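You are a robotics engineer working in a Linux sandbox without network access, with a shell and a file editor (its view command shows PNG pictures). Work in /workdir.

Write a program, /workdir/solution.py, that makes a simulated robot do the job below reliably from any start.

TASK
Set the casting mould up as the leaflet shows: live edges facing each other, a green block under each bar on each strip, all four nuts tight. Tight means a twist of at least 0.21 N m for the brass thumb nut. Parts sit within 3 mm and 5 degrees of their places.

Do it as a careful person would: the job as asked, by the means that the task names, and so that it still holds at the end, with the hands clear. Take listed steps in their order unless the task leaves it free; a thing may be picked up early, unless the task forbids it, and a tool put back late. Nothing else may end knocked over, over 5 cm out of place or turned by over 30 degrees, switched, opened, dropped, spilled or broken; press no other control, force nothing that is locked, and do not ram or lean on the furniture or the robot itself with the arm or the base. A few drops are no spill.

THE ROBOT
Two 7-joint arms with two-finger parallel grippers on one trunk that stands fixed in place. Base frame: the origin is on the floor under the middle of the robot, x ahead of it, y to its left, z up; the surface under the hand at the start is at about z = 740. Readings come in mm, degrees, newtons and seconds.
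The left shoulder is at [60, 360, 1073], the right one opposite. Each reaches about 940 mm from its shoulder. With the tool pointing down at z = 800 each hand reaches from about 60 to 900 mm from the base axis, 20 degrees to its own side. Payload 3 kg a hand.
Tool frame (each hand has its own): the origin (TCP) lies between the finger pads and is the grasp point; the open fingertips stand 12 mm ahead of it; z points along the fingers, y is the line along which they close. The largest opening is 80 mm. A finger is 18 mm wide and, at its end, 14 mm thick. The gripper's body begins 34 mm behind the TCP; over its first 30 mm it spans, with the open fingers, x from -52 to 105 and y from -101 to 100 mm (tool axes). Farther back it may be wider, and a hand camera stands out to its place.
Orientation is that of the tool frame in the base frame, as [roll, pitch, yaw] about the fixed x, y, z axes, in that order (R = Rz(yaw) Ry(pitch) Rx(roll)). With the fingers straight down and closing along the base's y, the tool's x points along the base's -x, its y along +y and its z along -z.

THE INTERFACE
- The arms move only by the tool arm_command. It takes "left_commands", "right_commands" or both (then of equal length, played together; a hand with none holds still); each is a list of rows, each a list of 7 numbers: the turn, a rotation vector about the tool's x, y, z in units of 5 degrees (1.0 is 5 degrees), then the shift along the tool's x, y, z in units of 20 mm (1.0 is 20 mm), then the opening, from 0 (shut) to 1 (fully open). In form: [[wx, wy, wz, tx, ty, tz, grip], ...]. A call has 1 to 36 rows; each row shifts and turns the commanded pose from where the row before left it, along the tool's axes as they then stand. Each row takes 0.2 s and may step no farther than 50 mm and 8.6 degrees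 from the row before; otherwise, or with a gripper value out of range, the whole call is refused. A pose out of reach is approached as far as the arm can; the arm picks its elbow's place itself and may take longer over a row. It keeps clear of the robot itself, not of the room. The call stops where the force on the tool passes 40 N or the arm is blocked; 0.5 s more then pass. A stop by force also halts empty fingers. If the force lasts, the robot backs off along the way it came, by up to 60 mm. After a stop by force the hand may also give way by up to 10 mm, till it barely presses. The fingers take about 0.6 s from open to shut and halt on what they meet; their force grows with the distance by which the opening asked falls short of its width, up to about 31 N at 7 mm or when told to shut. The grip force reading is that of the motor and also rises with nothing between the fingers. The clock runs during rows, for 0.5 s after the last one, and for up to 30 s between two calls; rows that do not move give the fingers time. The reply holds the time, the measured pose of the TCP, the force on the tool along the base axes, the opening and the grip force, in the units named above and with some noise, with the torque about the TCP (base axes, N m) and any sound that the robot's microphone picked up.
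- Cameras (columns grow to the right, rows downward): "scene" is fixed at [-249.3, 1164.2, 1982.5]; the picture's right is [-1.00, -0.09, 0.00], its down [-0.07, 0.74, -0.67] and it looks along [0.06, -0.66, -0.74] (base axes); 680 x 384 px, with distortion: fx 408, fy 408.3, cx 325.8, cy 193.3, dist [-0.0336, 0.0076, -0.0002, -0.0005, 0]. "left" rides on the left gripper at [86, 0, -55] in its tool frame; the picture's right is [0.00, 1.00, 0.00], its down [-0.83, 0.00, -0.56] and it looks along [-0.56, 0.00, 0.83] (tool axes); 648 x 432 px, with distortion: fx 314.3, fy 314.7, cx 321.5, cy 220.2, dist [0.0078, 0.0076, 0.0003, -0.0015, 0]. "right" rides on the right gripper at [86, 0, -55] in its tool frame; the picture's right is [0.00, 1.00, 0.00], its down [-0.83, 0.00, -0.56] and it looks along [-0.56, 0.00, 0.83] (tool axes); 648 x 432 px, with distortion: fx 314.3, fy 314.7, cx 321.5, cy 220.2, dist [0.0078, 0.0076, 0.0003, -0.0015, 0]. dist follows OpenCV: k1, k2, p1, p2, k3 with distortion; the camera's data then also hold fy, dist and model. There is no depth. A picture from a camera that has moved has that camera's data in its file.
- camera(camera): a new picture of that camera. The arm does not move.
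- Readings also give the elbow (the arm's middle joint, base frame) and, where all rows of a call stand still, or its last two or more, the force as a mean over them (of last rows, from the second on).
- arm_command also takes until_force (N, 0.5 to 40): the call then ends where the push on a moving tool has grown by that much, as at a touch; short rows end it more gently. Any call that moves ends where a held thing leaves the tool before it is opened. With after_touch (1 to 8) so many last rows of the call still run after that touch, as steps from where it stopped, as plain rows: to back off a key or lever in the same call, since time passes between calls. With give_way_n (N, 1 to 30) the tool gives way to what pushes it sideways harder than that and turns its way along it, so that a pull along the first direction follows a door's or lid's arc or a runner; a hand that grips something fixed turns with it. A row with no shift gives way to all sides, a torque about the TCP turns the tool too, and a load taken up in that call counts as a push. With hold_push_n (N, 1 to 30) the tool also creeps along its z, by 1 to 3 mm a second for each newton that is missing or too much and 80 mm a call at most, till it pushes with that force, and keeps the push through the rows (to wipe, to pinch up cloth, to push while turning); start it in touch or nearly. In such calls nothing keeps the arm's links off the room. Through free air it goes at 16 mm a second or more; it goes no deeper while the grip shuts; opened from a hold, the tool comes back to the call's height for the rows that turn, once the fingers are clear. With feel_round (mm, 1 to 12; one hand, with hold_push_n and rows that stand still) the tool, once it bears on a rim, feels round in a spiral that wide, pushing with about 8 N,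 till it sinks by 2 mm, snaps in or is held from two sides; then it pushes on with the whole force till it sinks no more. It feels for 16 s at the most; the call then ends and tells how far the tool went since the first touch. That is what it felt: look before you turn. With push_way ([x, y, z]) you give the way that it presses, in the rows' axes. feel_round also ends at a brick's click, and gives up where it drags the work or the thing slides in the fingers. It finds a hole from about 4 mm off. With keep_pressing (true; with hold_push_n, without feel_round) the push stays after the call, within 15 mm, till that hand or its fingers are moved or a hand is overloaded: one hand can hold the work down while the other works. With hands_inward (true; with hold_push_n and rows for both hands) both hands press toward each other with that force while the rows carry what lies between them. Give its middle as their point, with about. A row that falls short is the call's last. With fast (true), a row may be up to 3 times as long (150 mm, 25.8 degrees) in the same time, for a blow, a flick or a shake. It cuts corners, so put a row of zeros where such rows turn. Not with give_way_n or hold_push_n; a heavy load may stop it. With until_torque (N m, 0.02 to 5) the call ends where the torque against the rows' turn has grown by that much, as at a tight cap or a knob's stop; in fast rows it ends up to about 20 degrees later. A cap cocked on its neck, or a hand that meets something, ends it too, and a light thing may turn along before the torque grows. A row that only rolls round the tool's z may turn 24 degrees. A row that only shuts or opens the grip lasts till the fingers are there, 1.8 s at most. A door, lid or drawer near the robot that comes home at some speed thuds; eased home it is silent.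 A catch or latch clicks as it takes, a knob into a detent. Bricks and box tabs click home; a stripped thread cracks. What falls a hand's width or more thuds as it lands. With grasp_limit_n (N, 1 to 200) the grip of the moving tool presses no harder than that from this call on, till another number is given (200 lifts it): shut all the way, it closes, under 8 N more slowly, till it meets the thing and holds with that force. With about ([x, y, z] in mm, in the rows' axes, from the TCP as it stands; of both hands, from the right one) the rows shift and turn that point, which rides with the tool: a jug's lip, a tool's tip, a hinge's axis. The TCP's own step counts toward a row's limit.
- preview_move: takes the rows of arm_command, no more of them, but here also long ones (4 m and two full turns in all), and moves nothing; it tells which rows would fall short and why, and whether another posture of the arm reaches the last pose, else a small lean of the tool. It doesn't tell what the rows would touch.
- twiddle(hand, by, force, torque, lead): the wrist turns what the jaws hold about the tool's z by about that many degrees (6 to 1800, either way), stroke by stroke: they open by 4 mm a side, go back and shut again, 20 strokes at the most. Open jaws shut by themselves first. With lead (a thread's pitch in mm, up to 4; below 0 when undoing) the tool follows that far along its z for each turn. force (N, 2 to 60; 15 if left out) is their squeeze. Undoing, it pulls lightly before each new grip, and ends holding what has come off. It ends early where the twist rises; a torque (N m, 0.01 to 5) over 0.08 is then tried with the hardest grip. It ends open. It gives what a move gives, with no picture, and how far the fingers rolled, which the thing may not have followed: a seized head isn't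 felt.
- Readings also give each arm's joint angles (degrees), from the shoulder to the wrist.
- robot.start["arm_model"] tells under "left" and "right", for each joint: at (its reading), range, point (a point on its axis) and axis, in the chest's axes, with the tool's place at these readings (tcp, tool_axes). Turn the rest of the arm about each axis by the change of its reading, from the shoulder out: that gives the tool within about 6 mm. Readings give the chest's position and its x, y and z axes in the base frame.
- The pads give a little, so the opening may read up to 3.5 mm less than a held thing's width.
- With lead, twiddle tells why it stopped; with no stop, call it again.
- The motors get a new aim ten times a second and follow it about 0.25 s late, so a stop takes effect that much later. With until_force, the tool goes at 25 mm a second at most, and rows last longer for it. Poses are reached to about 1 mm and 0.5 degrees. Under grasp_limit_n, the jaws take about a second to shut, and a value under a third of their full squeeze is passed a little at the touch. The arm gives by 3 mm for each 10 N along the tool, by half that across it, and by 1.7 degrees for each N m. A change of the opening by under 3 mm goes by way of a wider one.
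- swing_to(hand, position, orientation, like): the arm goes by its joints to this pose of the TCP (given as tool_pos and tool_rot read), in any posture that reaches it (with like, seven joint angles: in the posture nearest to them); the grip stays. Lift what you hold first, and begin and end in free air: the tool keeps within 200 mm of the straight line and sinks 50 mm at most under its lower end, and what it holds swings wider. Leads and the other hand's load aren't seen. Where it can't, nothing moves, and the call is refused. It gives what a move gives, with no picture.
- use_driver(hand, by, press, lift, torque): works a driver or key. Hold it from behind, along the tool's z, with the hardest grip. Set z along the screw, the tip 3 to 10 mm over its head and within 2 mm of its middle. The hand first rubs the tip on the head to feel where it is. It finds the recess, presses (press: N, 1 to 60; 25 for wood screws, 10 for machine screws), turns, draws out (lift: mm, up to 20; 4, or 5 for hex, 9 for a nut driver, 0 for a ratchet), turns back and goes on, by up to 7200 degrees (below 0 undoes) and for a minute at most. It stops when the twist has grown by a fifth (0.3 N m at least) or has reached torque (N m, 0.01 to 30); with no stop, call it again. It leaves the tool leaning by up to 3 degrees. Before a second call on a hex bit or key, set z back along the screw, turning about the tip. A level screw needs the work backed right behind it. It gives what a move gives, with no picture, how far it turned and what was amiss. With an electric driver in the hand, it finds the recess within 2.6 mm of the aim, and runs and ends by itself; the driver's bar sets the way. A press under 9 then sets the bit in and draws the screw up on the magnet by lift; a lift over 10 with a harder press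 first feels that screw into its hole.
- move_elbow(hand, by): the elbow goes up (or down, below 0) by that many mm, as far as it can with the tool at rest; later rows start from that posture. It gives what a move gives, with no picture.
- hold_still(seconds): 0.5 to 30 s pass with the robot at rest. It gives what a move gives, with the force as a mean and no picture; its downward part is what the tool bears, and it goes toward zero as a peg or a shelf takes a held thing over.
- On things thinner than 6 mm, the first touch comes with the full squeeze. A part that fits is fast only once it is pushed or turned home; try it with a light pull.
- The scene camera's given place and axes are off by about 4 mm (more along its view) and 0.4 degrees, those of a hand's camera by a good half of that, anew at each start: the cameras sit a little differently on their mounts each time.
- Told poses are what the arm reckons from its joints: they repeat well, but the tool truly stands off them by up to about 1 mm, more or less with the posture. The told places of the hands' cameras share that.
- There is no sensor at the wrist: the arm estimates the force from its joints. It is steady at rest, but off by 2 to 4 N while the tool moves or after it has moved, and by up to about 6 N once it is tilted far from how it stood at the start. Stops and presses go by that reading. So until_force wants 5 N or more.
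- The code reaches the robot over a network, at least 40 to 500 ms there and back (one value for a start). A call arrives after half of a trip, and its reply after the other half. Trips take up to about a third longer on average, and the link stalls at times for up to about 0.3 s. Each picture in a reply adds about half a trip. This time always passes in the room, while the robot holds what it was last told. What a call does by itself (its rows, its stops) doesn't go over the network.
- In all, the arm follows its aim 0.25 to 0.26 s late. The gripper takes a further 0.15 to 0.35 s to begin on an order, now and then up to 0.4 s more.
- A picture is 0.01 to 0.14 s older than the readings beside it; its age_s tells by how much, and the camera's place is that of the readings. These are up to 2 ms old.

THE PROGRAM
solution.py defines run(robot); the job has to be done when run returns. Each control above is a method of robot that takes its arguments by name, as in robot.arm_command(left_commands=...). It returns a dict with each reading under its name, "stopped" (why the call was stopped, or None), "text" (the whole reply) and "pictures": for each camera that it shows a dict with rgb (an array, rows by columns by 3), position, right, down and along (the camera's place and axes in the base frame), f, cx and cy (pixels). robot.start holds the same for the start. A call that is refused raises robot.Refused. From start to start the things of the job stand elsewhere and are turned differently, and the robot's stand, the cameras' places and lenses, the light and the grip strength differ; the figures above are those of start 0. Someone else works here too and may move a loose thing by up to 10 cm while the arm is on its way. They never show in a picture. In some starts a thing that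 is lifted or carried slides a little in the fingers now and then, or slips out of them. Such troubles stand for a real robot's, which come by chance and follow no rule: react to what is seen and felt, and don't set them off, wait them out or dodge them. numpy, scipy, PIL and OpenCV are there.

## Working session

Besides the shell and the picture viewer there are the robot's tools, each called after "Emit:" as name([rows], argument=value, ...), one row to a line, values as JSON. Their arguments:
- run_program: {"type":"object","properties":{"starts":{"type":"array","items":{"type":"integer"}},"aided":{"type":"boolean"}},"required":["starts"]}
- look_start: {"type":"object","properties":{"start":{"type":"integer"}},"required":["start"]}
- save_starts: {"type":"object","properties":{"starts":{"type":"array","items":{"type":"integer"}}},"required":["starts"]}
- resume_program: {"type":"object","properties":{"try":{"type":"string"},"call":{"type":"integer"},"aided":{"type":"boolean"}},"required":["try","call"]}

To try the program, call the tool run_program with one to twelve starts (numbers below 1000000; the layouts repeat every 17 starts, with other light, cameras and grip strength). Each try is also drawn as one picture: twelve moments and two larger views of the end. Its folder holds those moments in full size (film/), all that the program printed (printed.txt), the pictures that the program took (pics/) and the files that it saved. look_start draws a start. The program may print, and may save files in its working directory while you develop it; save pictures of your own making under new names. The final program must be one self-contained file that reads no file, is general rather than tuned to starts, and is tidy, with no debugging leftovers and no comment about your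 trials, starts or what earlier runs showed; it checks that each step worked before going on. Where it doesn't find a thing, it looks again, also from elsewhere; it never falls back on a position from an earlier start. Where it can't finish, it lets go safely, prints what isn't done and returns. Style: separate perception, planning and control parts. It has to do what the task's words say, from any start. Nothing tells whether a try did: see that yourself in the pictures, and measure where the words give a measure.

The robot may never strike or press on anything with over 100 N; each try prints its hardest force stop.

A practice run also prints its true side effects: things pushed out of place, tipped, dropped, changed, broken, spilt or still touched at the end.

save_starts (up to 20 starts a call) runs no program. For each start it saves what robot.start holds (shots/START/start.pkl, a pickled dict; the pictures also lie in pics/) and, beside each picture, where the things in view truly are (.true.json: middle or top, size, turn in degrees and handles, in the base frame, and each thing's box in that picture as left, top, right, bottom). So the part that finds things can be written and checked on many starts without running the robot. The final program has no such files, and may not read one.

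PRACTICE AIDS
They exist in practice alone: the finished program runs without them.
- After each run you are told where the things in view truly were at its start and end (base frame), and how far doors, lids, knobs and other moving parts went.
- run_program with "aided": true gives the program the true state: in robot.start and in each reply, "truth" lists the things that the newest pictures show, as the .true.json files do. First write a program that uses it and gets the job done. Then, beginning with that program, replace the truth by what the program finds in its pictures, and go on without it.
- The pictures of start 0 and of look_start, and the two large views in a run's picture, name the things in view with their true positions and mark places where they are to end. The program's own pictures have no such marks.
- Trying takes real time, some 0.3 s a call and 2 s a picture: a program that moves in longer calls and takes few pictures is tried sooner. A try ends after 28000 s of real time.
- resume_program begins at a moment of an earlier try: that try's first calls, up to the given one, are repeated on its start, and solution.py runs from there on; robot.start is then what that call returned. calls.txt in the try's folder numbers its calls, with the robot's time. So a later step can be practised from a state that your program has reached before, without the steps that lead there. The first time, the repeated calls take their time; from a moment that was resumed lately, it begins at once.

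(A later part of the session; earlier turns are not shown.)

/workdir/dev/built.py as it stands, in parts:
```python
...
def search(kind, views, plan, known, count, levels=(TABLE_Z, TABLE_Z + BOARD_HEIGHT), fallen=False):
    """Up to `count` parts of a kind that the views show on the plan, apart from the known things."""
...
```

```bash
cd /workdir && cat src/60_skills.py; cat dev/log.py
```

```text
# ======================================================================================
# Control, 2: moving about, and taking the pictures that perception needs
# ======================================================================================

PARKING = {side: shift(400, 520 * way, 1080) @ DOWN for side, way in (("left", 1), ("right", -1))}
BENCH_AREA = (180, -660), (1100, 860)
# Rounds of camera places over the bench: arm, x, y, and how far the camera is leant toward straight down.
SURVEYS = [
    [("left", 380, 520, 20), ("left", 600, 520, 10), ("left", 600, 200, 10), ("left", 380, 200, 20),
     ("right", 380, -330, 20), ("right", 600, -330, 10), ("right", 600, 20, 10), ("right", 380, 20, 20)],
    [("left", 420, 660, 26), ("left", 620, 620, 10), ("left", 660, 340, 8), ("left", 420, 340, 26),
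     ("right", 420, -440, 26), ("right", 660, -400, 8), ("right", 620, -100, 10), ("right", 420, -100, 26)],
]
SURVEY_HEIGHT = 1130.0
SWING_HEIGHT = 1020.0


class Workplace:
    """The two arms and the scene that they share."""

    def __init__(self, robot):
        self.arms = {side: Arm(robot, side) for side in SHOULDERS}
        self.scene = Scene()

    def travel(self, arm, goal, then=None):
        """Bring an arm to a pose, with the other one out of the way. `then` must be in reach from there."""
        for other in self.arms.values():
            if other is not arm and goal is not PARKING[arm.side]:
                self.park(other)
        if arm.contorted:
            self.unwind(arm)
        path = route(self.scene.points(arm.load), arm.side, arm.aim, arm.twist, goal, arm.boxes)
        if not path or not arm.reaches(*path, *([] if then is None else [then])):
            self.scene.refused.append((arm.side, goal if then is None else then))
            raise NoWay(f"the {arm.side} arm has no way to its goal")
        arm.glide(*path)

    def try_travel(self, arm, goal):
        try:
            self.travel(arm, goal)
        except NoWay:
            return False
        return True

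    @staticmethod
    def unwind(arm):
        """Rise well clear of the bench and take up the usual posture again."""
        arm.move(raised(arm.aim, max(0.0, SWING_HEIGHT - arm.pose[2, 3])), step=25.0)
        if arm.pose[2, 3] < SWING_HEIGHT - 90:
            raise Trouble(f"the {arm.side} arm can't rise")
        arm.swing(shift(*np.clip(arm.pose[:2, 3], 420, 560)[:1], arm.pose[1, 3], SWING_HEIGHT + 40) @ DOWN)

    def park(self, arm):
        if distance(arm.aim, PARKING[arm.side]) > 5.0:
            self.travel(arm, PARKING[arm.side])

    def views_of(self, arm, target, distances, count, apart, taken=(), toward=()):
        """Pictures of a point from directions that are well apart."""
        candidates, taken, views = viewpoints(self.scene, arm.side, target, distances), list(taken), []
        for _ in range(count + 4):
            if len(views) == count or not candidates:
                break
            pose = next_viewpoint(candidates, target, taken, [arm.aim, *toward], apart)
            candidates = [candidate for candidate in candidates if candidate[1] is not pose]
            if self.try_travel(arm, pose):
                taken.append(pose)
                views.append(arm.look())
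        return views

    def nearest_arm(self, point):
        """The arm that is at work if it can look at the point, else the one on that side."""
        def remoteness(arm):
            parked = distance(arm.aim, PARKING[arm.side]) < 5.0
            return max(650.0, np.linalg.norm((point - SHOULDERS[arm.side])[:2])) + 100 * parked
        return min(self.arms.values(), key=remoteness)

    def survey(self, places):
        views = []
        for side, x, y, lean in places:
            pose = turn(y=lean) @ DOWN
            pose = within_reach(side, shift(*((x, y, SURVEY_HEIGHT) - (pose @ CAMERA)[:3, 3])) @ pose)
            if self.try_travel(self.arms[side], pose):
                views.append(self.arms[side].look())
        return views

    def explore(self):
        """Find the base, calibrate both cameras on it, and find the parts and the obstacles."""
        scene, views = self.scene, []
        for places in SURVEYS:
            views += self.survey(places)
            if scene.base is None and not self.find_base(views):
                continue
            self.find_missing(views, Plan(*BENCH_AREA, 3.0))
            scene.bench = Bench(views, Plan(*BENCH_AREA, 4.0), scene.things())
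            if not scene.missing():
                return
        if scene.base is None:
            raise Trouble("the base is not in sight")

    def find_base(self, views):
        scene = self.scene
        for fit in search("base", views, Plan(*BENCH_AREA, 5.0), [], 2, levels=(TABLE_Z,)):
            scene.base = raised(fit.pose, TABLE_Z + PLATE - fit.pose[2, 3]) @ turn(z=180 * (fit.pose[0, 1] < 0))
            scene.bench = Bench(views, Plan(*BENCH_AREA, 4.0), scene.things())
            if all(self.calibrate(self.arms[side]) for side in ("right", "left")):
                return True
        scene.base = None
        return False

    def calibrate(self, arm):
        """Fit the camera's seat on the hand to pictures of the base from all round."""
        views = self.views_of(arm, self.scene.base[:3, 3], (270, 320), 3, 38.0)
        fit = fit_shape("base", self.scene.base, views, (5, 5, 0.6, 0.05, 0.05, 3), 8.0, mount=arm.mount)
        arm.mount.calibrated = fit.support > 0.4
        if arm.mount.calibrated:
            self.scene.base = fit.pose
        else:
            arm.mount.correction = np.eye(4)
        return arm.mount.calibrated

    def find_missing(self, views, plan, thorough=False):
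        """Search the views for parts that the scene lacks; thoroughly, also fallen over or on the mould."""
        scene = self.scene
        levels = (TABLE_Z, TABLE_Z + BOARD_HEIGHT)
        if thorough:
            levels += tuple(TABLE_Z + PLATE + z for z in (0, 24, 58))
        for kind in ("long wall", "short wall", "red strip", "yellow strip", "bar", "block", "nut"):
            if scene.missing()[kind]:
                for fit in search(kind, views, plan, scene.things(), scene.missing()[kind], levels, thorough):
                    doubted = any(distance(fit.pose, pose) < 25 for pose in scene.false_finds)
                    if fit.score > (FAIR_SCORE if thorough and not doubted else SURE_SCORE.get(kind, FAIR_SCORE + 0.1 * doubted)):
                        scene.parts.append(Part(kind, scene.grounded(kind, fit.pose)))

    def find_again(self, part):
        """Look for a part that is not where it was thought to be: around there, then everywhere."""
        scene, point = self.scene, np.r_[part.pose[:2, 3], TABLE_Z + 20]
        scene.parts.remove(part)
        scene.false_finds.append(part.pose)
        views = self.views_of(self.nearest_arm(point), point, (320, 260), 3, 35.0)
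        if views:
            self.track_base(views)
            self.find_missing(views, Plan(point[:2] - 270, point[:2] + 270, 3.0), thorough=True)
        if scene.missing()[part.kind]:
            self.look_everywhere()

    def look_everywhere(self):
        views = []
        for places in SURVEYS:
            if self.scene.missing():
                views += self.survey(places)
                self.find_missing(views, Plan(*BENCH_AREA, 3.0), thorough=True)

    def look_again(self, part):
        """Take a fresh, close look at a part."""
        views = self.views_of(self.nearest_arm(part.pose[:3, 3]), part.pose[:3, 3], (220, 280, 340), 2, 35.0)
        if part.slot:
            self.track_base(views)
        self.update(part, views)

    def update(self, part, views):
        fit = confirm(part.kind, part.pose, views, self.scene.things(part))
        if not fit:
            part.slot, part.lost = None, True
            raise Trouble(f"a {part.kind} is not where it was")
        part.pose = self.scene.grounded(part.kind, fit.pose)

    def track_base(self, views):
        """Update the base's pose, and with it that of the parts on it; False if it doesn't show there."""
        scene = self.scene
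        for play in (3.0, 9.0):
            fit = fit_shape("base", scene.base, views, (play, play, 0.5, 0.05, 0.05, play / 2), play, scene.things()[1:])
            if fit.support > 0.45:
                scene.move_base(fit.pose)
                return True
        return False

    def inspect(self):
        """Look at the mould and free the slots of parts that don't sit right."""
        scene = self.scene
        views = self.views_of(self.nearest_arm(scene.base[:3, 3]), scene.base[:3, 3] + 20 * UP, (250, 300), 2, 42.0)
        if not self.track_base(views):
            raise Trouble("the base is not where it was")
        for part in [part for part in scene.parts if part.slot and part.kind != "nut"]:
            fit = confirm(part.kind, part.pose, views, scene.things(part))
            if fit:
                part.pose = fit.pose
            if scene.is_covered(part):
                continue
            if not fit or not sits_right(scene.base, part):
                print(f"a {part.kind} doesn't sit right")
                part.slot = None


# ======================================================================================
# Control, 3: taking, seating and tightening parts
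# ======================================================================================

THREAD_PITCH = 1.25
THREAD_START, SNUG = 8.3, 0.7
NUT_WIDTH, NUT_FACET, STROKE = 27.5, 45.0, 270.0
LIGHT_GRIP = 9.0
FINAL_TORQUE = 0.4
SEARCH_RINGS = [(radius * math.sin(angle), radius * math.cos(angle), 0.4 * (i % 3 - 1))
                for radius, count in ((1.7, 6), (2.8, 9)) for i, angle in enumerate(np.arange(count) * 2 * np.pi / count)]


class Handler:
    """What the hands do with a part."""

    def __init__(self, workplace):
        self.place, self.scene = workplace, workplace.scene

    def look_closely(self, transfer):
        """See the part from the side and from right above its grasp."""
        arm, part, above = self.place.arms[transfer.side], transfer.part, raised(transfer.grasp, 62.0)
        above = within_reach(arm.side, above)
        distances = (170, 220) if part.kind in ROUND else (230, 280)
        views = self.place.views_of(arm, part.pose[:3, 3], distances, 1, 25.0, taken=[above], toward=[above])
        self.place.travel(arm, above, then=transfer.grasp)
        views.append(arm.look())
        self.place.update(part, views)

    def pick(self, transfer):
        arm, part, grasp = self.place.arms[transfer.side], transfer.part, transfer.grasp
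        arm.open_to(transfer.source.opening)
        if distance(arm.aim, grasp) > 90 or angle_between(arm.aim, grasp) > 10:
            self.place.travel(arm, within_reach(arm.side, raised(grasp, 62.0)), then=grasp)
        arm.glide(raised(grasp, 35.0))
        if arm.lower(grasp) > 2.5:
            self.scene.refused.append((arm.side, grasp))
            raise Trouble(f"the hand met something on its way down to a {part.kind}")
        arm.close()
        if not arm.holds_width(transfer.hold.width):
            raise Trouble(f"the fingers missed a {part.kind}")
        arm.load, arm.hold = part, Hold(inverse(transfer.source.pose) @ arm.pose, transfer.hold.width)
        arm.hold.pose[1, 3] = transfer.hold.pose[1, 3]
        if not arm.move(raised(arm.aim, 12.0), raised(arm.aim, 35.0), step=12.0):
            raise Trouble(f"lifting a {part.kind} failed: {arm.stopped}")

    def check_hold(self, arm, view):
        """Measure how the part lies in the fingers now."""
        part = arm.load
        fit = fit_held(part.kind, part.pose, view, [("base", self.scene.base)])
        if not arm.holds_width(arm.hold.width) or fit.score < 0.3:
            raise Trouble(f"a {part.kind} is not in the fingers as it should be")
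        part.pose, arm.hold = fit.pose, Hold(inverse(fit.pose) @ arm.pose, arm.hold.width)

    def aim_at(self, arm, slot, seat):
        """The tool pose that puts the held part at `seat` (on the base), by a fresh picture of both."""
        view = arm.look()
        self.check_hold(arm, view)
        if not self.place.track_base([view]):
            raise Trouble("the base doesn't show where it was")
        tool = seated_tool(slot.kind, self.scene.base @ seat, arm.hold)
        points = self.scene.points(arm.load)
        if not slot_goals(self.scene, slot.kind, [slot], arm.hold) or clearance(
                points, hand_boxes(arm.hold.width + RELEASE_PLAY), tool, stretch=3.0) < -2.0:
            raise Trouble(f"a {slot.kind} has slid too far in the fingers")
        return tool

    def seat(self, transfer):
        """Carry the held part to its slot and work it in."""
        arm, slot, scene = self.place.arms[transfer.side], transfer.goal.slot, self.scene
        seat = inverse(scene.base) @ transfer.goal.pose
        depth = THREAD_START if slot.kind == "nut" else 0.0
        tool = transfer.goal.pose @ arm.hold.pose
        over_studs = scene.base[2, 3] + STUD_TOP + 14 - lowest(slot.kind, transfer.goal.pose)
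        self.place.travel(arm, within_reach(arm.side, raised(tool, over_studs)), then=tool)
        tool = self.aim_at(arm, slot, seat)
        close = max(slot.entry + 8, 38.0 if slot.kind == "long wall" else 22.0)
        if over_studs > close + 10:
            arm.glide(raised(tool, arm.aim[2, 3] - tool[2, 3]), raised(tool, close))
            tool = self.aim_at(arm, slot, seat)
        if slot.kind == "long wall":
            outward = shift(*(2.0 * transfer.goal.pose[:3, 1]))
            arm.glide(raised(outward @ tool, close))
            arm.lower(raised(outward @ tool, slot.entry + 3.5), gently=0.0)
        if arm.aim[2, 3] - tool[2, 3] < close + 15:
            arm.move(raised(tool, arm.aim[2, 3] - tool[2, 3]))
        self.work_in(arm, slot, raised(tool, depth))
        part = arm.load
        part.slot = slot
        part.pose = raised(scene.base @ seat, depth)
        arm.load = None
        if slot.kind == "nut":
            arm.close(LIGHT_GRIP)
            self.screw(arm, part)
        self.let_go(arm)

    def work_in(self, arm, slot, tool):
        """Lower the part; where it rides on an edge, rub it round under a light push till it drops in."""
        slack = 3.5 if slot.kind == "nut" else 1.3 if slot.entry else 2.5
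        gap = arm.lower(raised(tool, -1.0), gently=12.0 if slot.entry < 20 else slot.entry + 4) - 1.0
        centre, steps = tool, iter(SEARCH_RINGS if slot.entry else ())
        while gap > slack:
            step = next(steps, None)
            if step is None or not arm.holds_width(arm.hold.width):
                raise Trouble(f"a {slot.kind} won't go into its place")
            arm.press_along(shift(*(centre[:3, :2] @ step[:2] * (1, 1, 0))) @ centre @ turn(z=step[2]), TOUCH)
            before, gap = gap, arm.pose[2, 3] - tool[2, 3]
            if gap > slack and before - gap > 3.5:
                centre, steps = raised(arm.aim, -gap), iter(SEARCH_RINGS)
                gap = arm.lower(raised(centre, -1.0), gently=12.0) - 1.0

    def screw(self, arm, nut):
        """Run a held nut down its stud and, if the bar's other end is held too, draw it tight."""
        while self.scene.height_of(nut) > SNUG + 0.05:
            self.stroke(arm, nut, LIGHT_GRIP, (self.scene.height_of(nut) - SNUG) * 360 / THREAD_PITCH)
        nut.run_down = True
        if self.scene.is_due(nut):
            self.draw_tight(arm, nut)

    def stroke(self, arm, nut, force, most=STROKE, **options):
        """Turn a nut as far as the wrist allows, after a fresh grip if it has little way left.
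        False if the turn was stopped."""
        if arm.twist < 40.0 - STROKE / 2:
            back = NUT_FACET * math.floor((STROKE / 2 + 3 - arm.twist) / NUT_FACET)
            arm.regrip(NUT_WIDTH + 10, -back, arm.aim[2, 3] - (nut.pose @ holds("nut")[0].pose)[2, 3], force)
        if arm.stopped or not arm.holds_width(NUT_WIDTH):
            raise Trouble("the fingers have lost a nut on its stud")
        start = arm.twist
        free = arm.roll(min(most, start + STROKE / 2), **options)
        nut.pose = raised(nut.pose, (arm.twist - start) * THREAD_PITCH / 360)
        return free

    def draw_tight(self, arm, nut):
        """Turn a nut with the firmest grip till it has stood a twist well above the one asked for, twice."""
        arm.close()
        while self.scene.height_of(nut) > -2.5:
            if not self.stroke(arm, nut, STRONGEST_GRIP, pace=5.0, until_torque=FINAL_TORQUE):
                nut.tight = not arm.roll(20.0, pace=2.5, until_torque=FINAL_TORQUE) and "torque" in arm.stopped
                if nut.tight:
                    return
                arm.close()
        raise Trouble("a nut doesn't get tight")

    def resume_nut(self, nut):
        """Take hold of a nut that is loose on its stud and go on turning it."""
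        scene = self.scene
        self.place.look_again(nut)
        seat, height = scene.base @ nut.slot.pose, scene.height_of(nut)
        if np.linalg.norm(nut.pose[:2, 3] - seat[:2, 3]) > 4.0 or not -5.0 < height < THREAD_START + 4:
            nut.slot, nut.run_down = None, False
            raise Trouble("a nut is not on its stud")
        nut.pose = raised(seat, np.clip(height, -1.5, THREAD_START))
        regrip = plan_regrip(scene, nut)
        if not regrip:
            raise Trouble("a nut is out of reach")
        arm, tool = self.place.arms[regrip[0]], regrip[1]
        self.place.travel(arm, raised(tool, 35.0), then=tool)
        self.place.track_base([arm.look()])
        arm.open_to(44.0)
        arm.lower(shift(*(scene.base @ nut.slot.pose - seat)[:3, 3]) @ tool)
        arm.close(LIGHT_GRIP)
        if nut.run_down and height < SNUG + 2.0:
            self.draw_tight(arm, nut)
        else:
            self.screw(arm, nut)
        self.let_go(arm)

    def put_down(self, arm, goal):
        """Set the held part down on a free spot."""
        part = arm.load
        tool = goal.pose @ arm.hold.pose
        self.place.travel(arm, within_reach(arm.side, raised(tool, 25.0)), then=tool)
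        arm.lower(raised(tool, -3.0))
        level = lowest(part.kind, goal.pose)
        rest = upright(part.pose) if tilt(part.pose) < 45 else part.pose
        self.let_go(arm)
        part.pose = raised(rest, level - lowest(part.kind, rest))

    def let_go(self, arm):
        """Open a little and rise clear."""
        arm.open_to(min(FULL_OPENING, arm.width + RELEASE_PLAY + 1))
        arm.move(raised(arm.aim, 15.0), within_reach(arm.side, raised(arm.aim, 50.0)), step=18.0)
        arm.grip = 1.0

# ---- development logging ----
import time as _time, traceback as _tb, pickle as _pk, zlib as _zl, base64 as _b64
np.set_printoptions(precision=1,suppress=True,linewidth=220)
MOST_TROUBLES=5
_CAP=[1150,1450]
_S={'t':0.0,'n':0,'text':'','truth':None,'fits':[],'joints':[],'state':None}
_KN={'brass thumb nut':'nut','hold-down bar':'bar','long mould wall':'long wall','short mould wall':'short wall','mould base':'base','pressure block':'block','red live-edge strip':'red strip','yellow live-edge strip':'yellow strip'}
def _p(*a): print(f"[{_S['n']}|{_S['t']:.0f}]",*a,flush=True)
class _Robot:
    def __init__(s,r): s._r=r; s.start=r.start; s.Refused=r.Refused
    def __getattr__(s,name):
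        def call(**k):
            if _S['n']>_CAP[0] or _S['t']>_CAP[1]: raise RuntimeError('dev cap')
            o=getattr(s._r,name)(**k); _S['n']+=1; _S['t']=o.get('t',_S['t']); _S['text']=o.get('text','')
            if name=='camera': _S['truth']=o.get('truth')
            if 'heard' in _S['text']: _p('HEARD',[l for l in _S['text'].split('\n') if 'heard' in l])
            if name=='preview_move' and 'every row is in reach' not in _S['text']: _p('PREVIEW',_S['text'][:250])
            if name=='swing_to': _p('SWING',k['hand'],o.get(k['hand']+'_joint angles'))
            if name=='arm_command':
                h='left' if 'left_commands' in k else 'right'
                _S['joints'].append((_S['n'],h,o[h+'_tool_pos'],o[h+'_tool_rot'],o[h+'_joint angles']))
                if 'out of reach' in _S['text']: _p('SHORT',[l[50:220] for l in _S['text'].split('\n') if 'out of reach' in l],o[h+'_joint angles'])
                if o.get('stopped') and not ('until_force' in k or 'until_torque' in k): _p('STOP',o['stopped'])
            return o
        return call
def _wrap(owner,name,after):
    f=owner[name] if isinstance(owner,dict) else getattr(owner,name)
    def g(*a,**k):
        pre=after(None,a,k,True) ; r=f(*a,**k); after(r,a,k,pre); return r
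    if isinstance(owner,dict): owner[name]=g
    else: setattr(owner,name,g)
def _post(fn): return lambda r,a,k,pre: None if pre is True else fn(r,*a,**k)
def _ps(P): return f"{P[:3,3]} h{heading(P):.1f} t{tilt(P):.1f}"
def _true(kind,P,frame=None):
    c=[t for t in _S['truth'] or [] if _KN.get(t['name'])==kind]
    if not c: return ''
    t=min(c,key=lambda t:np.linalg.norm(t['centre']-P[:3,3])); d=P[:3,3]-t['centre']
    if kind=='base': d[2]+=29
    if frame is not None: d=frame[:3,:3].T@d
    return f" ERR{d} t{t['tilt']}"
def _keep(what,kind,g,views,others,r):
    _S['fits'].append(dict(n=_S['n'],what=what,kind=kind,guess=g,others=list(others),fit=r and r.pose,score=r and r.score,truth=_S['truth'],
        views=[dict(told=v.told,tool=v.tool,opening=v.opening,correction=v.mount.correction) for v in views]))
_G=globals()
def _confirm(r,kind,g,v,o):
    _keep('confirm',kind,g,v,o,r)
    if not r or not _S.get('inspecting'): _p(' confirm',kind,'NONE '+_ps(g) if r is None else f"{_ps(r.pose)} s{r.score:.2f} d{pose_error(g,r.pose)}"+_true(kind,r.pose))
_wrap(_G,'confirm',_post(_confirm))
def _held(r,kind,g,v,o):
    _keep('held',kind,g,[v],o,r)
    _p(' held',kind,f"s{r.score:.2f} n{r.count} d(tool){pose_error(v.tool,r.pose)[:3]-pose_error(v.tool,g)[:3]} rot{pose_error(g,r.pose)[3:]} in tool {(inverse(v.tool)@r.pose)[:3,3]}"+_true(kind,r.pose,v.tool))
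_wrap(_G,'fit_held',_post(_held))
_wrap(Workplace,'inspect',lambda r,a,k,pre:_S.update(inspecting=pre is True))
_wrap(_G,'sits_right',_post(lambda r,B,p:_p(' sits',p.kind,r,(inverse(B)@p.pose)[:3,3],f"h{heading(inverse(B)@p.pose):.1f} t{tilt(p.pose):.1f}")))
_wrap(_G,'plan_next',_post(lambda r,*a:r and _p('plan',r.part.kind,_ps(r.part.pose),r.side,f"c{r.cost:.0f} hold{r.hold.pose[:3,3]} p{r.hold.pitch:.0f} tw{twist_and_lean(r.side,r.grasp)} ->",'slot' if r.goal.slot else 'STAGE',r.goal.pose[:3,3])))
_wrap(Scene,'move_base',lambda r,a,k,pre: a[0].base.copy() if pre is True else distance(pre,a[1])>0.7 and _p(' base',_ps(a[1]),'d',pose_error(pre,a[1])[[0,1,2,5]],_true('base',a[1])))
_wrap(Workplace,'calibrate',_post(lambda r,s,arm:_p('cal',arm.side,r,_ps(s.scene.base),pose_error(np.eye(4),arm.mount.correction))))
_wrap(Workplace,'find_missing',_post(lambda r,s,*a,**k:_p('missing',dict(s.scene.missing()))))
_wrap(Arm,'lower',_post(lambda r,s,g,**k:_p(f'  lower gap {r:.1f} xy',(s.pose-g)[:2,3],'F',s.force,'T',s.torque*10,(s.stopped or '')[:18])))
_wrap(Arm,'press_along',_post(lambda r,s,g,f:_p('  press',(s.pose-g)[:3,3],'F',s.force,'T',s.torque*10,(s.stopped or '')[:60])))
_wrap(Arm,'roll',_post(lambda r,s,a,**k:k and _p(f'  roll {a:.0f} tw {s.twist:.0f}/{s.wound:.0f} z {s.pose[2,3]:.1f} w {s.width:.1f} F',s.force,f'Tz {s.torque[2]:.2f}',(s.stopped or '')[:18])))
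_wrap(Arm,'close',_post(lambda r,s,*a:_p(f'  close w {s.width:.1f} F',s.force,f'Tz {s.torque[2]:.2f}')))
_SLOTS=[s for st in STEPS for s in st]
def _dump(job):
    sc=job.scene; b=dict(vars(sc.bench)); b['plan']=(sc.bench.plan.cell,)
    st=dict(base=sc.base,bench=b,parts=[(p.kind,p.pose,p.slot and _SLOTS.index(p.slot),p.tight,p.run_down) for p in sc.parts],n=_S['n'],
        arms={h:(a.aim,a.grip,a.mount.correction) for h,a in job.place.arms.items()})
    open(f"state_{_S['n']:04d}.bin",'wb').write(_zl.compress(_pk.dumps(st)))
    open('fits.pkl','wb').write(_pk.dumps((_S['fits'],_S['joints'])))
_wrap(Job,'work_on',lambda r,a,k,pre:_dump(a[0]) if pre is True else None)
def _restore(place):
    st=_pk.loads(_zl.decompress(_b64.b64decode(_S['state']))); sc=place.scene; sc.base=st['base']; _S['n']=st['n']
    sc.bench=Bench.__new__(Bench); vars(sc.bench).update(st['bench']); sc.bench.plan=Plan(*BENCH_AREA,st['bench']['plan'][0])
    sc.parts=[Part(k,P,None if i is None else _SLOTS[i],tight=t,run_down=bool(r and r[0])) for k,P,i,t,*r in st['parts']]
    for h,(aim,grip,c) in st['arms'].items():
        a=place.arms[h]; a.aim,a.grip=aim,grip; a.mount.correction=c; a.mount.calibrated=True
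_run=run
def run(robot):
    if _S['state']: Workplace.explore=_restore
    try: _run(_Robot(robot))
    except Exception: print(_tb.format_exc()[-1500:])
    open('fits.pkl','wb').write(_pk.dumps((_S['fits'],_S['joints'])))
    _p('END')
    print(' '*1900)
```

```bash
cd /workdir && ls runs | tail -8; ls runs/022_start12; grep -v "^ *$" runs/022_start12/printed.txt | cut -c1-190 | sed -n 1,175p
```

```text
021_start2
021_start3
021_start9
022_start12
022_start3
022_start5
022_start8
023_start3
calls.txt
film
film.png
fits.pkl
pics
printed.txt
solution.py
state_0048.bin
state_0068.bin
state_0088.bin
state_0094.bin
state_0116.bin
state_0140.bin
state_0146.bin
state_0185.bin
state_0191.bin
state_0222.bin
state_0230.bin
state_0238.bin
state_0246.bin
[37|36] cal right True [472.7  27.9 758.4] h-90.3 t0.0 [-1.6  4.2 -7.1 -0.1 -0.   0. ]
[48|51] cal left True [471.5  28.2 758. ] h-90.3 t0.0 [-2.2 -2.1 -0.8  0.1  0.   0.1]
[48|51] missing {}
[48|51] plan red strip [ 490.6 -178.2  761. ] h-180.0 t0.0 left c11 hold[-8.   0.9  5. ] p0 tw[95.9  0.  -0. ] -> slot [441.3  28.4 770. ]
[54|80]  confirm red strip [ 489.4 -177.8  760.5] h-179.9 t1.4 s0.64 d[ 1.2 -0.4 -0.5 -1.3  0.3  0.1] ERR[-0.6  0.2 -0.5] t0
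[54|80] plan red strip [ 489.4 -177.8  761. ] h-179.9 t0.0 left c11 hold[-8.   0.9  5. ] p0 tw[96.  0.  0.] -> slot [441.3  28.4 770. ]
[57|86]   lower gap 0.1 xy [ 0.4 -0.2] F [-1.2 -1.1  1.8] T [0.3 0.1 0.9] 
[58|88]   close w 34.8 F [-2.3 -1.3  2.5] Tz 0.13
[62|93]  held red strip s0.76 n25 d(tool)[-0.   0.1  0.5] rot[-0.2  0.4 -0.6] in tool [8.3 1.  5.7] ERR[ 1.4 -0.3  0.5] t0
[64|94]  held red strip s0.81 n25 d(tool)[-0.1 -0.1  0.3] rot[-0.1 -0.2  0. ] in tool [8.2 1.  6. ] ERR[ 0.5 -0.5  0.4] t0
[66|98]   lower gap -0.1 xy [0.1 0. ] F [0.3 0.9 2. ] T [-3.4  0.9  1.5] 
[68|100] plan yellow strip [ 467.9 -257.8  761. ] h-172.7 t0.0 left c14 hold[-22.    2.3  14. ] p0 tw[-72.5  -0.    0. ] -> slot [501.9  27.8 770.2]
[74|108]  confirm yellow strip [ 466.3 -257.   760.4] h-172.8 t0.6 s0.62 d[ 1.5 -1.  -0.6  0.6 -0.2 -0.1] ERR[-0.7  0.  -0.6] t0
[74|108] plan yellow strip [ 466.3 -257.   761. ] h-172.8 t0.0 left c14 hold[-22.    2.3  14. ] p0 tw[-72.6  -0.    0. ] -> slot [501.9  27.8 770.2]
[77|114]   lower gap -0.1 xy [ 0.1 -0.4] F [-0.9 -0.7  2.5] T [ 0.2 -0.9  0.9] 
[78|116]   close w 32.8 F [-0.8 -1.2  0.9] Tz 0.18
[82|121]  held yellow strip s0.80 n47 d(tool)[ 4.  -3.4  1.9] rot[-0.   3.2 -4.7] in tool [-18.   -5.6  15.7] ERR[-0.2 -1.   0.2] t4
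[84|123]  held yellow strip s0.74 n45 d(tool)[ 0.4  0.4 -0. ] rot[ 0.1 -0.   0.1] in tool [-17.6  -5.2  15.7] ERR[ 0.6 -0.1 -0.7] t0
[86|126]   lower gap 0.7 xy [ 0.3 -0.3] F [-0.6  0.8  3.3] T [-1.6  0.   0.6] 
[94|134]  sits red strip True [  1.2 -29.6  11. ] h179.8 t1.1
[94|134]  sits yellow strip True [ 0.2 30.7 11.2] h0.3 t0.5
[94|134] plan long wall [433.4 414.4 770. ] h89.5 t0.0 left c6 hold[ 0.  0. 23.] p0 tw[-53.7  -0.    0. ] -> slot [415.5  28.6 773. ]
[100|140]  confirm long wall [433.5 414.  769.7] h89.6 t0.5 s0.65 d[-0.4 -0.1 -0.3 -0.5  0.   0.1] ERR[-0.5  0.  -0.3] t0
[100|140] plan long wall [433.5 414.  770. ] h89.6 t0.0 left c6 hold[ 0.  0. 23.] p0 tw[-53.6  -0.    0. ] -> slot [415.5  28.6 773. ]
[103|145]   lower gap 0.5 xy [ 0.3 -0.3] F [ 1.5 -0.8  0.8] T [1.1 2.4 1.1] 
[104|146]   close w 11.6 F [ 0.  -0.6  1.9] Tz 0.11
[108|151]  held long wall s0.75 n24 d(tool)[-0.  -0.3  0.1] rot[-0.3  0.1  0. ] in tool [ 0.3 -0.2 23.7] ERR[0.5 0.  0.2] t0
[110|152]  held long wall s0.74 n23 d(tool)[-0.   0.2  0.1] rot[ 0.3  0.1 -0. ] in tool [ 0.3 -0.  23.8] ERR[0.4 0.1 0.6] t0
[110|152]  base [471.7  28.7 757.8] h-90.4 t0.0 d [-0.4  0.  -0.6 -0. ]  ERR[-0.3  0.7 -0.2] t0
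[112|156]   lower gap 0.2 xy [ 0.5 -0.4] F [-0.7 -0.6  1.2] T [-0.4  1.3  1.6] 
[114|158]   lower gap 0.9 xy [ 0.1 -0.8] F [-0.2  1.2  0.4] T [-1.5  0.2  2.2] 
[116|161] plan long wall [449.3 245.3 770. ] h180.0 t0.0 right c9 hold[ 0.  0. 23.] p0 tw[-102.3    0.     0. ] -> slot [527.6  28.4 772.8]
[124|173]  confirm long wall [451.1 245.1 769.7] h-180.0 t0.9 s0.75 d[-1.8  0.3 -0.3 -0.9 -0.1  0. ] ERR[ 1.1  0.1 -0.3] t0
[124|173] plan long wall [451.1 245.1 770. ] h-180.0 t0.0 right c9 hold[ 0.  0. 23.] p0 tw[-102.1    0.     0. ] -> slot [527.6  28.4 772.8]
[127|178]   lower gap -0.4 xy [ 0.1 -0.1] F [-0.3  0.6 -0.8] T [-0.6 -2.5  0.4] 
[128|179]   close w 11.6 F [-1.4 -0.1  1.6] Tz 0.08
[132|184]  held long wall s0.77 n30 d(tool)[ 0.  -0.   0.4] rot[0.1 0.4 0.1] in tool [ 0.2 -0.  23.2] ERR[-0.8  0.2  0.1] t1
[132|184]  base [472.8  28.7 757.8] h-90.3 t0.0 d [0.  1.2 0.  0. ]  ERR[ 0.8  0.7 -0.2] t0
[134|186]  held long wall s0.77 n30 d(tool)[-0.  -0.1  0.3] rot[-0.   0.2 -0. ] in tool [ 0.2 -0.1 23.5] ERR[-0.5 -0.4  0.8] t1
[136|189]   lower gap -0.1 xy [0.3 0. ] F [ 0.1  0.9 -1.3] T [-1.4 -1.1 -0.5] 
[138|192]   lower gap 0.7 xy [0.1 0. ] F [ 0.4  2.4 -0.7] T [-1.  -0.2 -0.4] 
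[146|199]  base [472.4  28.1 758.5] h-90.2 t0.1 d [ 0.9 -0.3  0.7  0.1]  ERR[0.4 0.1 0.5] t0
[146|199]  sits long wall True [-0.8 57.3 14.1] h-0.0 t1.7
[146|199]  sits long wall True [ -0.2 -55.7  14.3] h179.8 t0.1
[146|199] plan short wall [274.1 207.4 762.8] h74.9 t2.8 right c7 hold[ 0.  0. 23.] p0 tw[-39.3   2.3  -1.5] -> slot [472.  -77.9 773.6]
[152|205]  confirm short wall [275.4 205.7 760.3] h74.9 t1.4 s0.84 d[-1.4 -1.7 -2.5 -3.6  1.6 -0. ] ERR[ 1.4 -0.3 -0.7] t0
[152|205] plan short wall [275.4 205.7 761. ] h74.9 t0.0 right c6 hold[ 0.  0. 23.] p0 tw[-39.3   0.    0. ] -> slot [472.  -77.9 773.6]
[155|210]   lower gap 0.6 xy [ 0.8 -0.6] F [-0.3  0.2 -1.5] T [-0.8 -0.1  1.5] 
[156|212]   close w 11.3 F [-0.2  0.6 -0.9] Tz 0.19
[160|216]  held short wall s0.70 n33 d(tool)[ 0.1 -0.2  0.2] rot[ 0.7 -0.  -0.1] in tool [-0.2 -0.2 23.9] ERR[-0.3 -0.9 -4.5] t0
[162|218]  held short wall s0.72 n38 d(tool)[0.1 0.1 0.2] rot[-0.4 -0.1 -0.1] in tool [-0.1 -0.1 24.1] ERR[-0.2 -0.8 -3.3] t1
[164|224]   lower gap 4.2 xy [ 0.3 -0.1] F [0.6 1.3 0.4] T [ 1.2 -0.5  0.7] stopped in row 24 
[165|226]   press [ 0.8 -1.1  3. ] F [ 0.4 -2.1  4.9] T [ 0.  -0.4 -0.2] 
[166|227]   press [ 1.5 -0.7  3. ] F [1.7 1.2 6.3] T [0.2 0.3 0.5] 
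[167|228]   press [1.3 0.4 3. ] F [0.7 2.2 7. ] T [0.4 1.3 0.2] 
[168|230]   press [0.  1.3 3. ] F [-2.   3.1  7. ] T [ 0.8  0.8 -2. ] 
[169|231]   press [-0.7  0.1  3. ] F [-4.   3.2  5.3] T [ 0.8  0.9 -0.9] 
[170|233]   press [-0.6 -0.7  3.1] F [-4.8 -1.2  6.5] T [-1.1  0.5 -1.3] 
[171|234]   press [ 0.8 -1.8  3. ] F [-0.6 -2.7  7.4] T [-1.2  0.6 -2.3] 
[172|236]   press [ 1.5 -1.   2.9] F [-1.1 -2.8  7.4] T [-1.2 -1.5 -0.5] 
[173|237]   press [1.5 0.3 2.8] F [1.1 1.4 6.5] T [-0.9  1.1 -0.7] 
[174|238]   press [0.6 1.  2.7] F [0.6 3.4 5.8] T [-0.2  1.3 -1.4] 
[175|240]   press [-0.   2.   3.1] F [-2.2  4.7  6.5] T [ 0.8  0.9 -1.4] 
[176|241]   press [-0.1  1.6  3. ] F [-2.3  4.7  6.2] T [-0.3  1.   0.9] 
[177|242]   press [-1.3  0.5  3. ] F [-7.2  2.2  7.9] T [-1.5  1.3 -1.4] 
[178|244]   press [-1.7 -1.   3. ] F [-7.1 -1.3  6.6] T [-3.   0.9  0. ] 
[179|245]   press [-1.  -1.4  2.8] F [-4.2 -2.6  6.1] T [-2.9  0.1  0.5] 
a short wall won't go into its place
[183|250] STOP stopped in row 4 (right hand): the held thing left the tool; the commanded pose is now the measured one
the right arm was stopped: stopped in row 4 (right hand): the held thing left the tool; the commanded pose is now the measured one
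[185|252] plan short wall [ 474.  -143.1  836.5] h19.3 t0.3 right c5 hold[ 0.  0. 23.] p0 tw[-53.3   0.3   0.2] -> slot [472.2 -78.2 773.6]
[191|257]  confirm short wall NONE [ 474.  -143.1  836.5] h19.3 t0.3
a short wall is not where it was
[200|265] missing {}
[200|265] plan short wall [635.9 428.1 766.5] h6.0 t6.1 left c8 hold[ 0.  0. 23.] p0 tw[44.2  1.2  6. ] -> slot [473.1 133.5 773.8]
[208|281]  confirm short wall [635.8 428.1 764.9] h5.9 t5.8 s0.89 d[ 0.1 -0.  -1.6 -2.1 -0.3 -0.1] ERR[-1.2  0.1 -1.1] t6
[208|281] plan short wall [635.8 428.1 766.3] h5.9 t5.8 left c7 hold[ 0.  0. 23.] p0 tw[44.2 -0.9  5.7] -> slot [473.1 133.5 773.8]
[211|286]   lower gap 0.1 xy [ 0.3 -0.6] F [ 0.5  0.1 -0.5] T [-1.8  0.9  1.2] 
[212|288]   close w 11.3 F [ 0.  -0.2 -0.1] Tz 0.07
[216|291]  held short wall s0.82 n37 d(tool)[0.1 0.6 0.3] rot[ 2.  -0.4 -0.3] in tool [ 0.3  0.6 23.2] ERR[ 0.6  0.2 -0.3] t2
[216|291]  base [471.4  28.3 758.6] h-90.3 t0.0 d [-0.8 -1.3 -0.1 -0.1]  ERR[-0.6  0.3  0.6] t0
[218|294]  held short wall s0.85 n39 d(tool)[-0.2  0.   0.1] rot[ 0.5 -0.3 -0. ] in tool [ 0.1  0.7 23.3] ERR[1.  0.  0.2] t1
[220|301]   lower gap 1.0 xy [-0.3  0.7] F [-0.9  0.6  2.6] T [-0.4 -0.3  0.2] 
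[228|318]  confirm short wall [ 474.5 -160.6  755.1] h10.7 t90.0 s0.78 d[-1.  -0.1 -0.8  0.5 -0.   0. ] ERR[-0.5  0.4  0.1] t90
there is no way to take a short wall
[236|333]  confirm short wall [ 474.6 -161.3  753.2] h10.7 t89.2 s0.75 d[-0.1 -1.8  0.7 -0.8 -0.  -0.1] ERR[-0.4 -0.3 -1.8] t90
there is no way to take a short wall
[244|349]  confirm short wall [ 474.4 -161.5  752.8] h10.3 t88.8 s0.73 d[-0.2 -2.6  0.1 -0.4 -0.3 -1. ] ERR[-0.6 -0.5 -2.2] t90
there is no way to take a short wall
[252|365]  confirm short wall [ 474.4 -161.6  752.8] h10.4 t88.5 s0.77 d[ 0.  -3.7 -0.1 -0.2  0.1 -0. ] ERR[-0.6 -0.6 -2.2] t90
there is no way to take a short wall
Not done, still to be placed or tightened: short wall, block, block, block, block, bar, bar, nut, nut, nut, nut
[256|371] END
```

```bash
cd /workdir && cat > dev/gaps.py <<'E'
import sys,re
for d in sys.argv[1:]:
    print('==',d); kind=None; seq=[]; held=''
    for l in open(f'runs/{d}/printed.txt'):
        m=re.search(r'held (\w+ ?\w*) s([\d.]+) .*?in tool (\[.*?\])(.*)',l)
        if m: kind=m[1]; held=f's{m[2]} {m[3]}{m[4]}'; seq=[]; n=l.split('|')[0]
        m=re.search(r'lower gap (-?[\d.]+)',l)
        if m and kind: seq.append('L'+m[1])
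        m=re.search(r'press \[ *(-?[\d.]+) +(-?[\d.]+) +(-?[\d.]+) *\]',l)
        if m and kind: seq.append(m[3])
        if kind and seq and (' plan ' in l or 'sits' in l or not l.startswith('[') or 'close' in l):
            print(n,kind,held,' '.join(seq),'' if l.startswith('[') else '!! '+l.strip()); kind=None
E
python3 dev/gaps.py 022_start3 022_start5 022_start8 022_start12 023_start3 | cut -c1-230
```

```text
== 022_start3
[64 red strip s0.67 [8.  2.5 5.2] ERR[0.  1.4 1.1] t1 L0.9 
[84 yellow strip s0.66 [-20.   -2.1  14.4] ERR[0.9 0.7 0.8] t0 L0.7 
[110 red strip s0.83 [-22.1   4.5  14.9] ERR[1.  0.9 1.8] t1 L0.4 
[136 long wall s0.73 [ 0.4  0.5 23.7] ERR[-1.   1.1  0.3] t1 L0.1 L4.0 2.9 2.9 2.9 3. 0.5 
[163 long wall s0.68 [ 0.5  0.6 23.7] ERR[-1.3  1.2  0.2] t0 L1.2 L3.4 2.3 2.3 2.4 2.4 2.4 -0.6 
[197 short wall s0.87 [ 0.3  0.8 23.1] ERR[-0.5  1.5  0.4] t1 L1.1 
[219 short wall s0.87 [-14.7  -1.2  23.7] ERR[-0.2 -0.8  0. ] t1 L16.6 15.2 11.4 L10.2 9. 9. 8.7 8.6 8.6 8.6 8.8 8.8 8.9 8.8 8.5 8.7 8.7 8.7 8.7 !! a short wall won't go into its place
[262 short wall s0.83 [ 0.2 -0.4 22.8] ERR[-0.4 -0.8  0.2] t1 L1.6 
[288 block s0.91 [-0.5 -0.1 10.9] ERR[-1.  -0.6  0.1] t0 L1.3 
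[327 block s0.65 [-0.7  0.7 10.4] ERR[ 0.4  0.6 -0.6] t1 L1.6 
[349 block s0.93 [-0.1  0.  10.5] ERR[-0.5  0.  -0.1] t1 L0.7 
[371 block s0.90 [-0.3  1.5 10.9] ERR[ 0.8  1.5 -0.9] t2 L2.2 
[397 bar s0.92 [-10.6  -0.5   8.1] ERR[-0.8  0.   0.5] t1 L4.5 3.4 3.5 3.5 0.8 
[419 bar s0.80 [-10.2  -0.7   8. ] ERR[-0.4 -0.3 -3. ] t1 L5.6 4.5 4.4 4.4 4.3 4.4 4.6 4.5 4.5 4.5 4.5 4.3 3.5 2.7 2.7 2.3 !! a bar won't go into its place
[457 bar s0.88 [-9.1 -0.7  8.3] ERR[ 0.1 -0.4 -3.7] t2 L12.0 11. 6.8 L6.3 5.2 5.2 5.2 5.2 5.2 5.2 5.2 5.2 5.1 5.2 5.2 5.2 5.1 5.1 5.1 !! a bar won't go into its place
[498 bar s0.92 [-9.9 -0.1  8.1] ERR[-0.3  0.1  0.3] t0 L1.1 
[526 nut s0.82 [0.2 0.9 8.3] ERR[0.8 0.7 0.3] t0 L0.9 
== 022_start5
[64 red strip s0.64 [7.8 2.7 6.9] ERR[-1.   1.5  2. ] t0 L0.2 
[84 yellow strip s0.82 [-23.3  -1.3  14.6] ERR[0.4 1.4 0.5] t0 L0.8 
[110 long wall s0.76 [-0.2  1.  23.7] ERR[-0.4  0.7  0.1] t1 L-0.1 L4.2 3.2 3.2 3.1 3. 0.6 
[137 long wall s0.71 [ 0.3  0.6 22.4] ERR[-1.4  0.8  0.3] t1 L0.6 L6.8 5.7 5.6 5.4 5.1 5.6 5.5 5.5 5.5 5.6 1.5 L1.1 
[176 short wall s0.93 [-0.4  0.  24.5] ERR[-0.5  1.   0.8] t1 L1.8 
[196 short wall s0.90 [ 1.1  1.  23.8] ERR[1.  0.4 0.2] t0 L1.7 
[224 block s0.71 [-0.6 -0.7 10.7] ERR[ 0.5 -1.1  0.3] t0 L1.5 
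[244 block s0.93 [-0.6 -0.2 11. ] ERR[-0.3 -0.4  0.4] t0 L1.3 
[264 block s0.68 [ 0.1 -0.5 10.5] ERR[-0.5 -0.5  0.9] t0 L1.6 
[286 block s0.88 [-0.4  0.5  9.4] ERR[-0.2  0.8 -0.7] t0 L1.9 
[312 bar s0.85 [-10.   -0.4   8.5] ERR[-0.1  0.1  0.7] t0 L3.2 2.2 2.1 2.1 1.5 1.4 1.3 
[336 bar s0.92 [-10.9   0.3   7.5] ERR[-1.5 -0.5  0.6] t0 L9.6 2.2 L1.9 
[366 nut s0.86 [ 0.2  1.1 10.3] ERR[-0.7  1.5  0.6] t0 L-0.4 
[600 nut s0.62 [ 0.   1.3 14.2] ERR[-1.7  0.9  1.1] t11 L-0.6 
== 022_start8
[64 red strip s0.87 [-7.3  3.3  6.2] ERR[-0.3  1.   1.3] t1 L0.7 
[86 yellow strip s0.81 [7.9 4.1 5.5] ERR[0.1 0.9 0.6] t0 L1.5 
[114 long wall s0.75 [ 0.5  0.6 23.3] ERR[0.2 0.6 0.5] t0 L0.0 L4.3 3.1 3.2 3.2 3.1 0.1 
[141 long wall s0.75 [ 0.1  0.7 23.4] ERR[-0.4  1.1  1.4] t0 L0.5 L4.0 2.9 2.9 2.9 3.1 1.2 
[174 short wall s0.89 [-0.1  1.  22.4] ERR[0.1 0.8 0.5] t1 L1.5 
[194 short wall s0.87 [-0.1  0.4 23. ] ERR[-0.1 -0.6  0.7] t1 L1.0 
[222 block s0.78 [ 0.3  0.9 10.9] ERR[0.5 0.3 0.4] t1 L0.8 
[242 block s0.84 [-0.1  0.6 10.4] ERR[0.4 0.9 0.7] t0 L0.5 
[274 block s0.77 [ 0.5  0.2 11.5] ERR[-0.6  0.5  1. ] t0 L0.7 
[316 block s0.83 [-2.   0.5 13.1] ERR[-2.3  0.9  2. ] t176 L0.1 
[342 bar s0.89 [-10.9   0.4   8.1] ERR[0.5 0.3 0.3] t0 L8.9 3.6 L4.2 3.1 3.1 3.1 3.1 3.1 3.1 3.1 3.1 3.4 3.3 -0.6 
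[373 bar s0.92 [-9.8 -0.2  7.4] ERR[0.5 0.4 0.2] t0 L4.1 2.1 2. 1.5 -0.5 
[403 nut s0.89 [0.7 0.6 9.1] ERR[-0.1  0.5  1. ] t0 L0.8 
[706 nut s0.65 [0.8 0.6 9. ] ERR[0.1 1.1 0.6] t1 L3.7 
== 022_start12
[64 red strip s0.81 [8.2 1.  6. ] ERR[ 0.5 -0.5  0.4] t0 L-0.1 
[84 yellow strip s0.74 [-17.6  -5.2  15.7] ERR[ 0.6 -0.1 -0.7] t0 L0.7 
[110 long wall s0.74 [ 0.3 -0.  23.8] ERR[0.4 0.1 0.6] t0 L0.2 L0.9 
[134 long wall s0.77 [ 0.2 -0.1 23.5] ERR[-0.5 -0.4  0.8] t1 L-0.1 L0.7 
[162 short wall s0.72 [-0.1 -0.1 24.1] ERR[-0.2 -0.8 -3.3] t1 L4.2 3. 3. 3. 3. 3. 3.1 3. 2.9 2.8 2.7 3.1 3. 3. 3. 2.8 !! a short wall won't go into its place
[218 short wall s0.85 [ 0.1  0.7 23.3] ERR[1.  0.  0.2] t1 L1.0 !! there is no way to take a short wall
== 023_start3
[532 nut s0.88 [0.8 1.1 8.9] ERR[1.  0.8 0.2] t0 L0.2 
[578 nut s0.79 [0.3 0.8 9.5] ERR[-0.   1.2  1.4] t0 L-0.0 
[624 nut s0.85 [-0.1  1.2 13.4] ERR[ 1.   0.8 -0.2] t0 L0.6 
[722 nut s0.85 [ 1.2  0.9 14. ] ERR[0.8 0.4 0. ] t2 L0.9 
```

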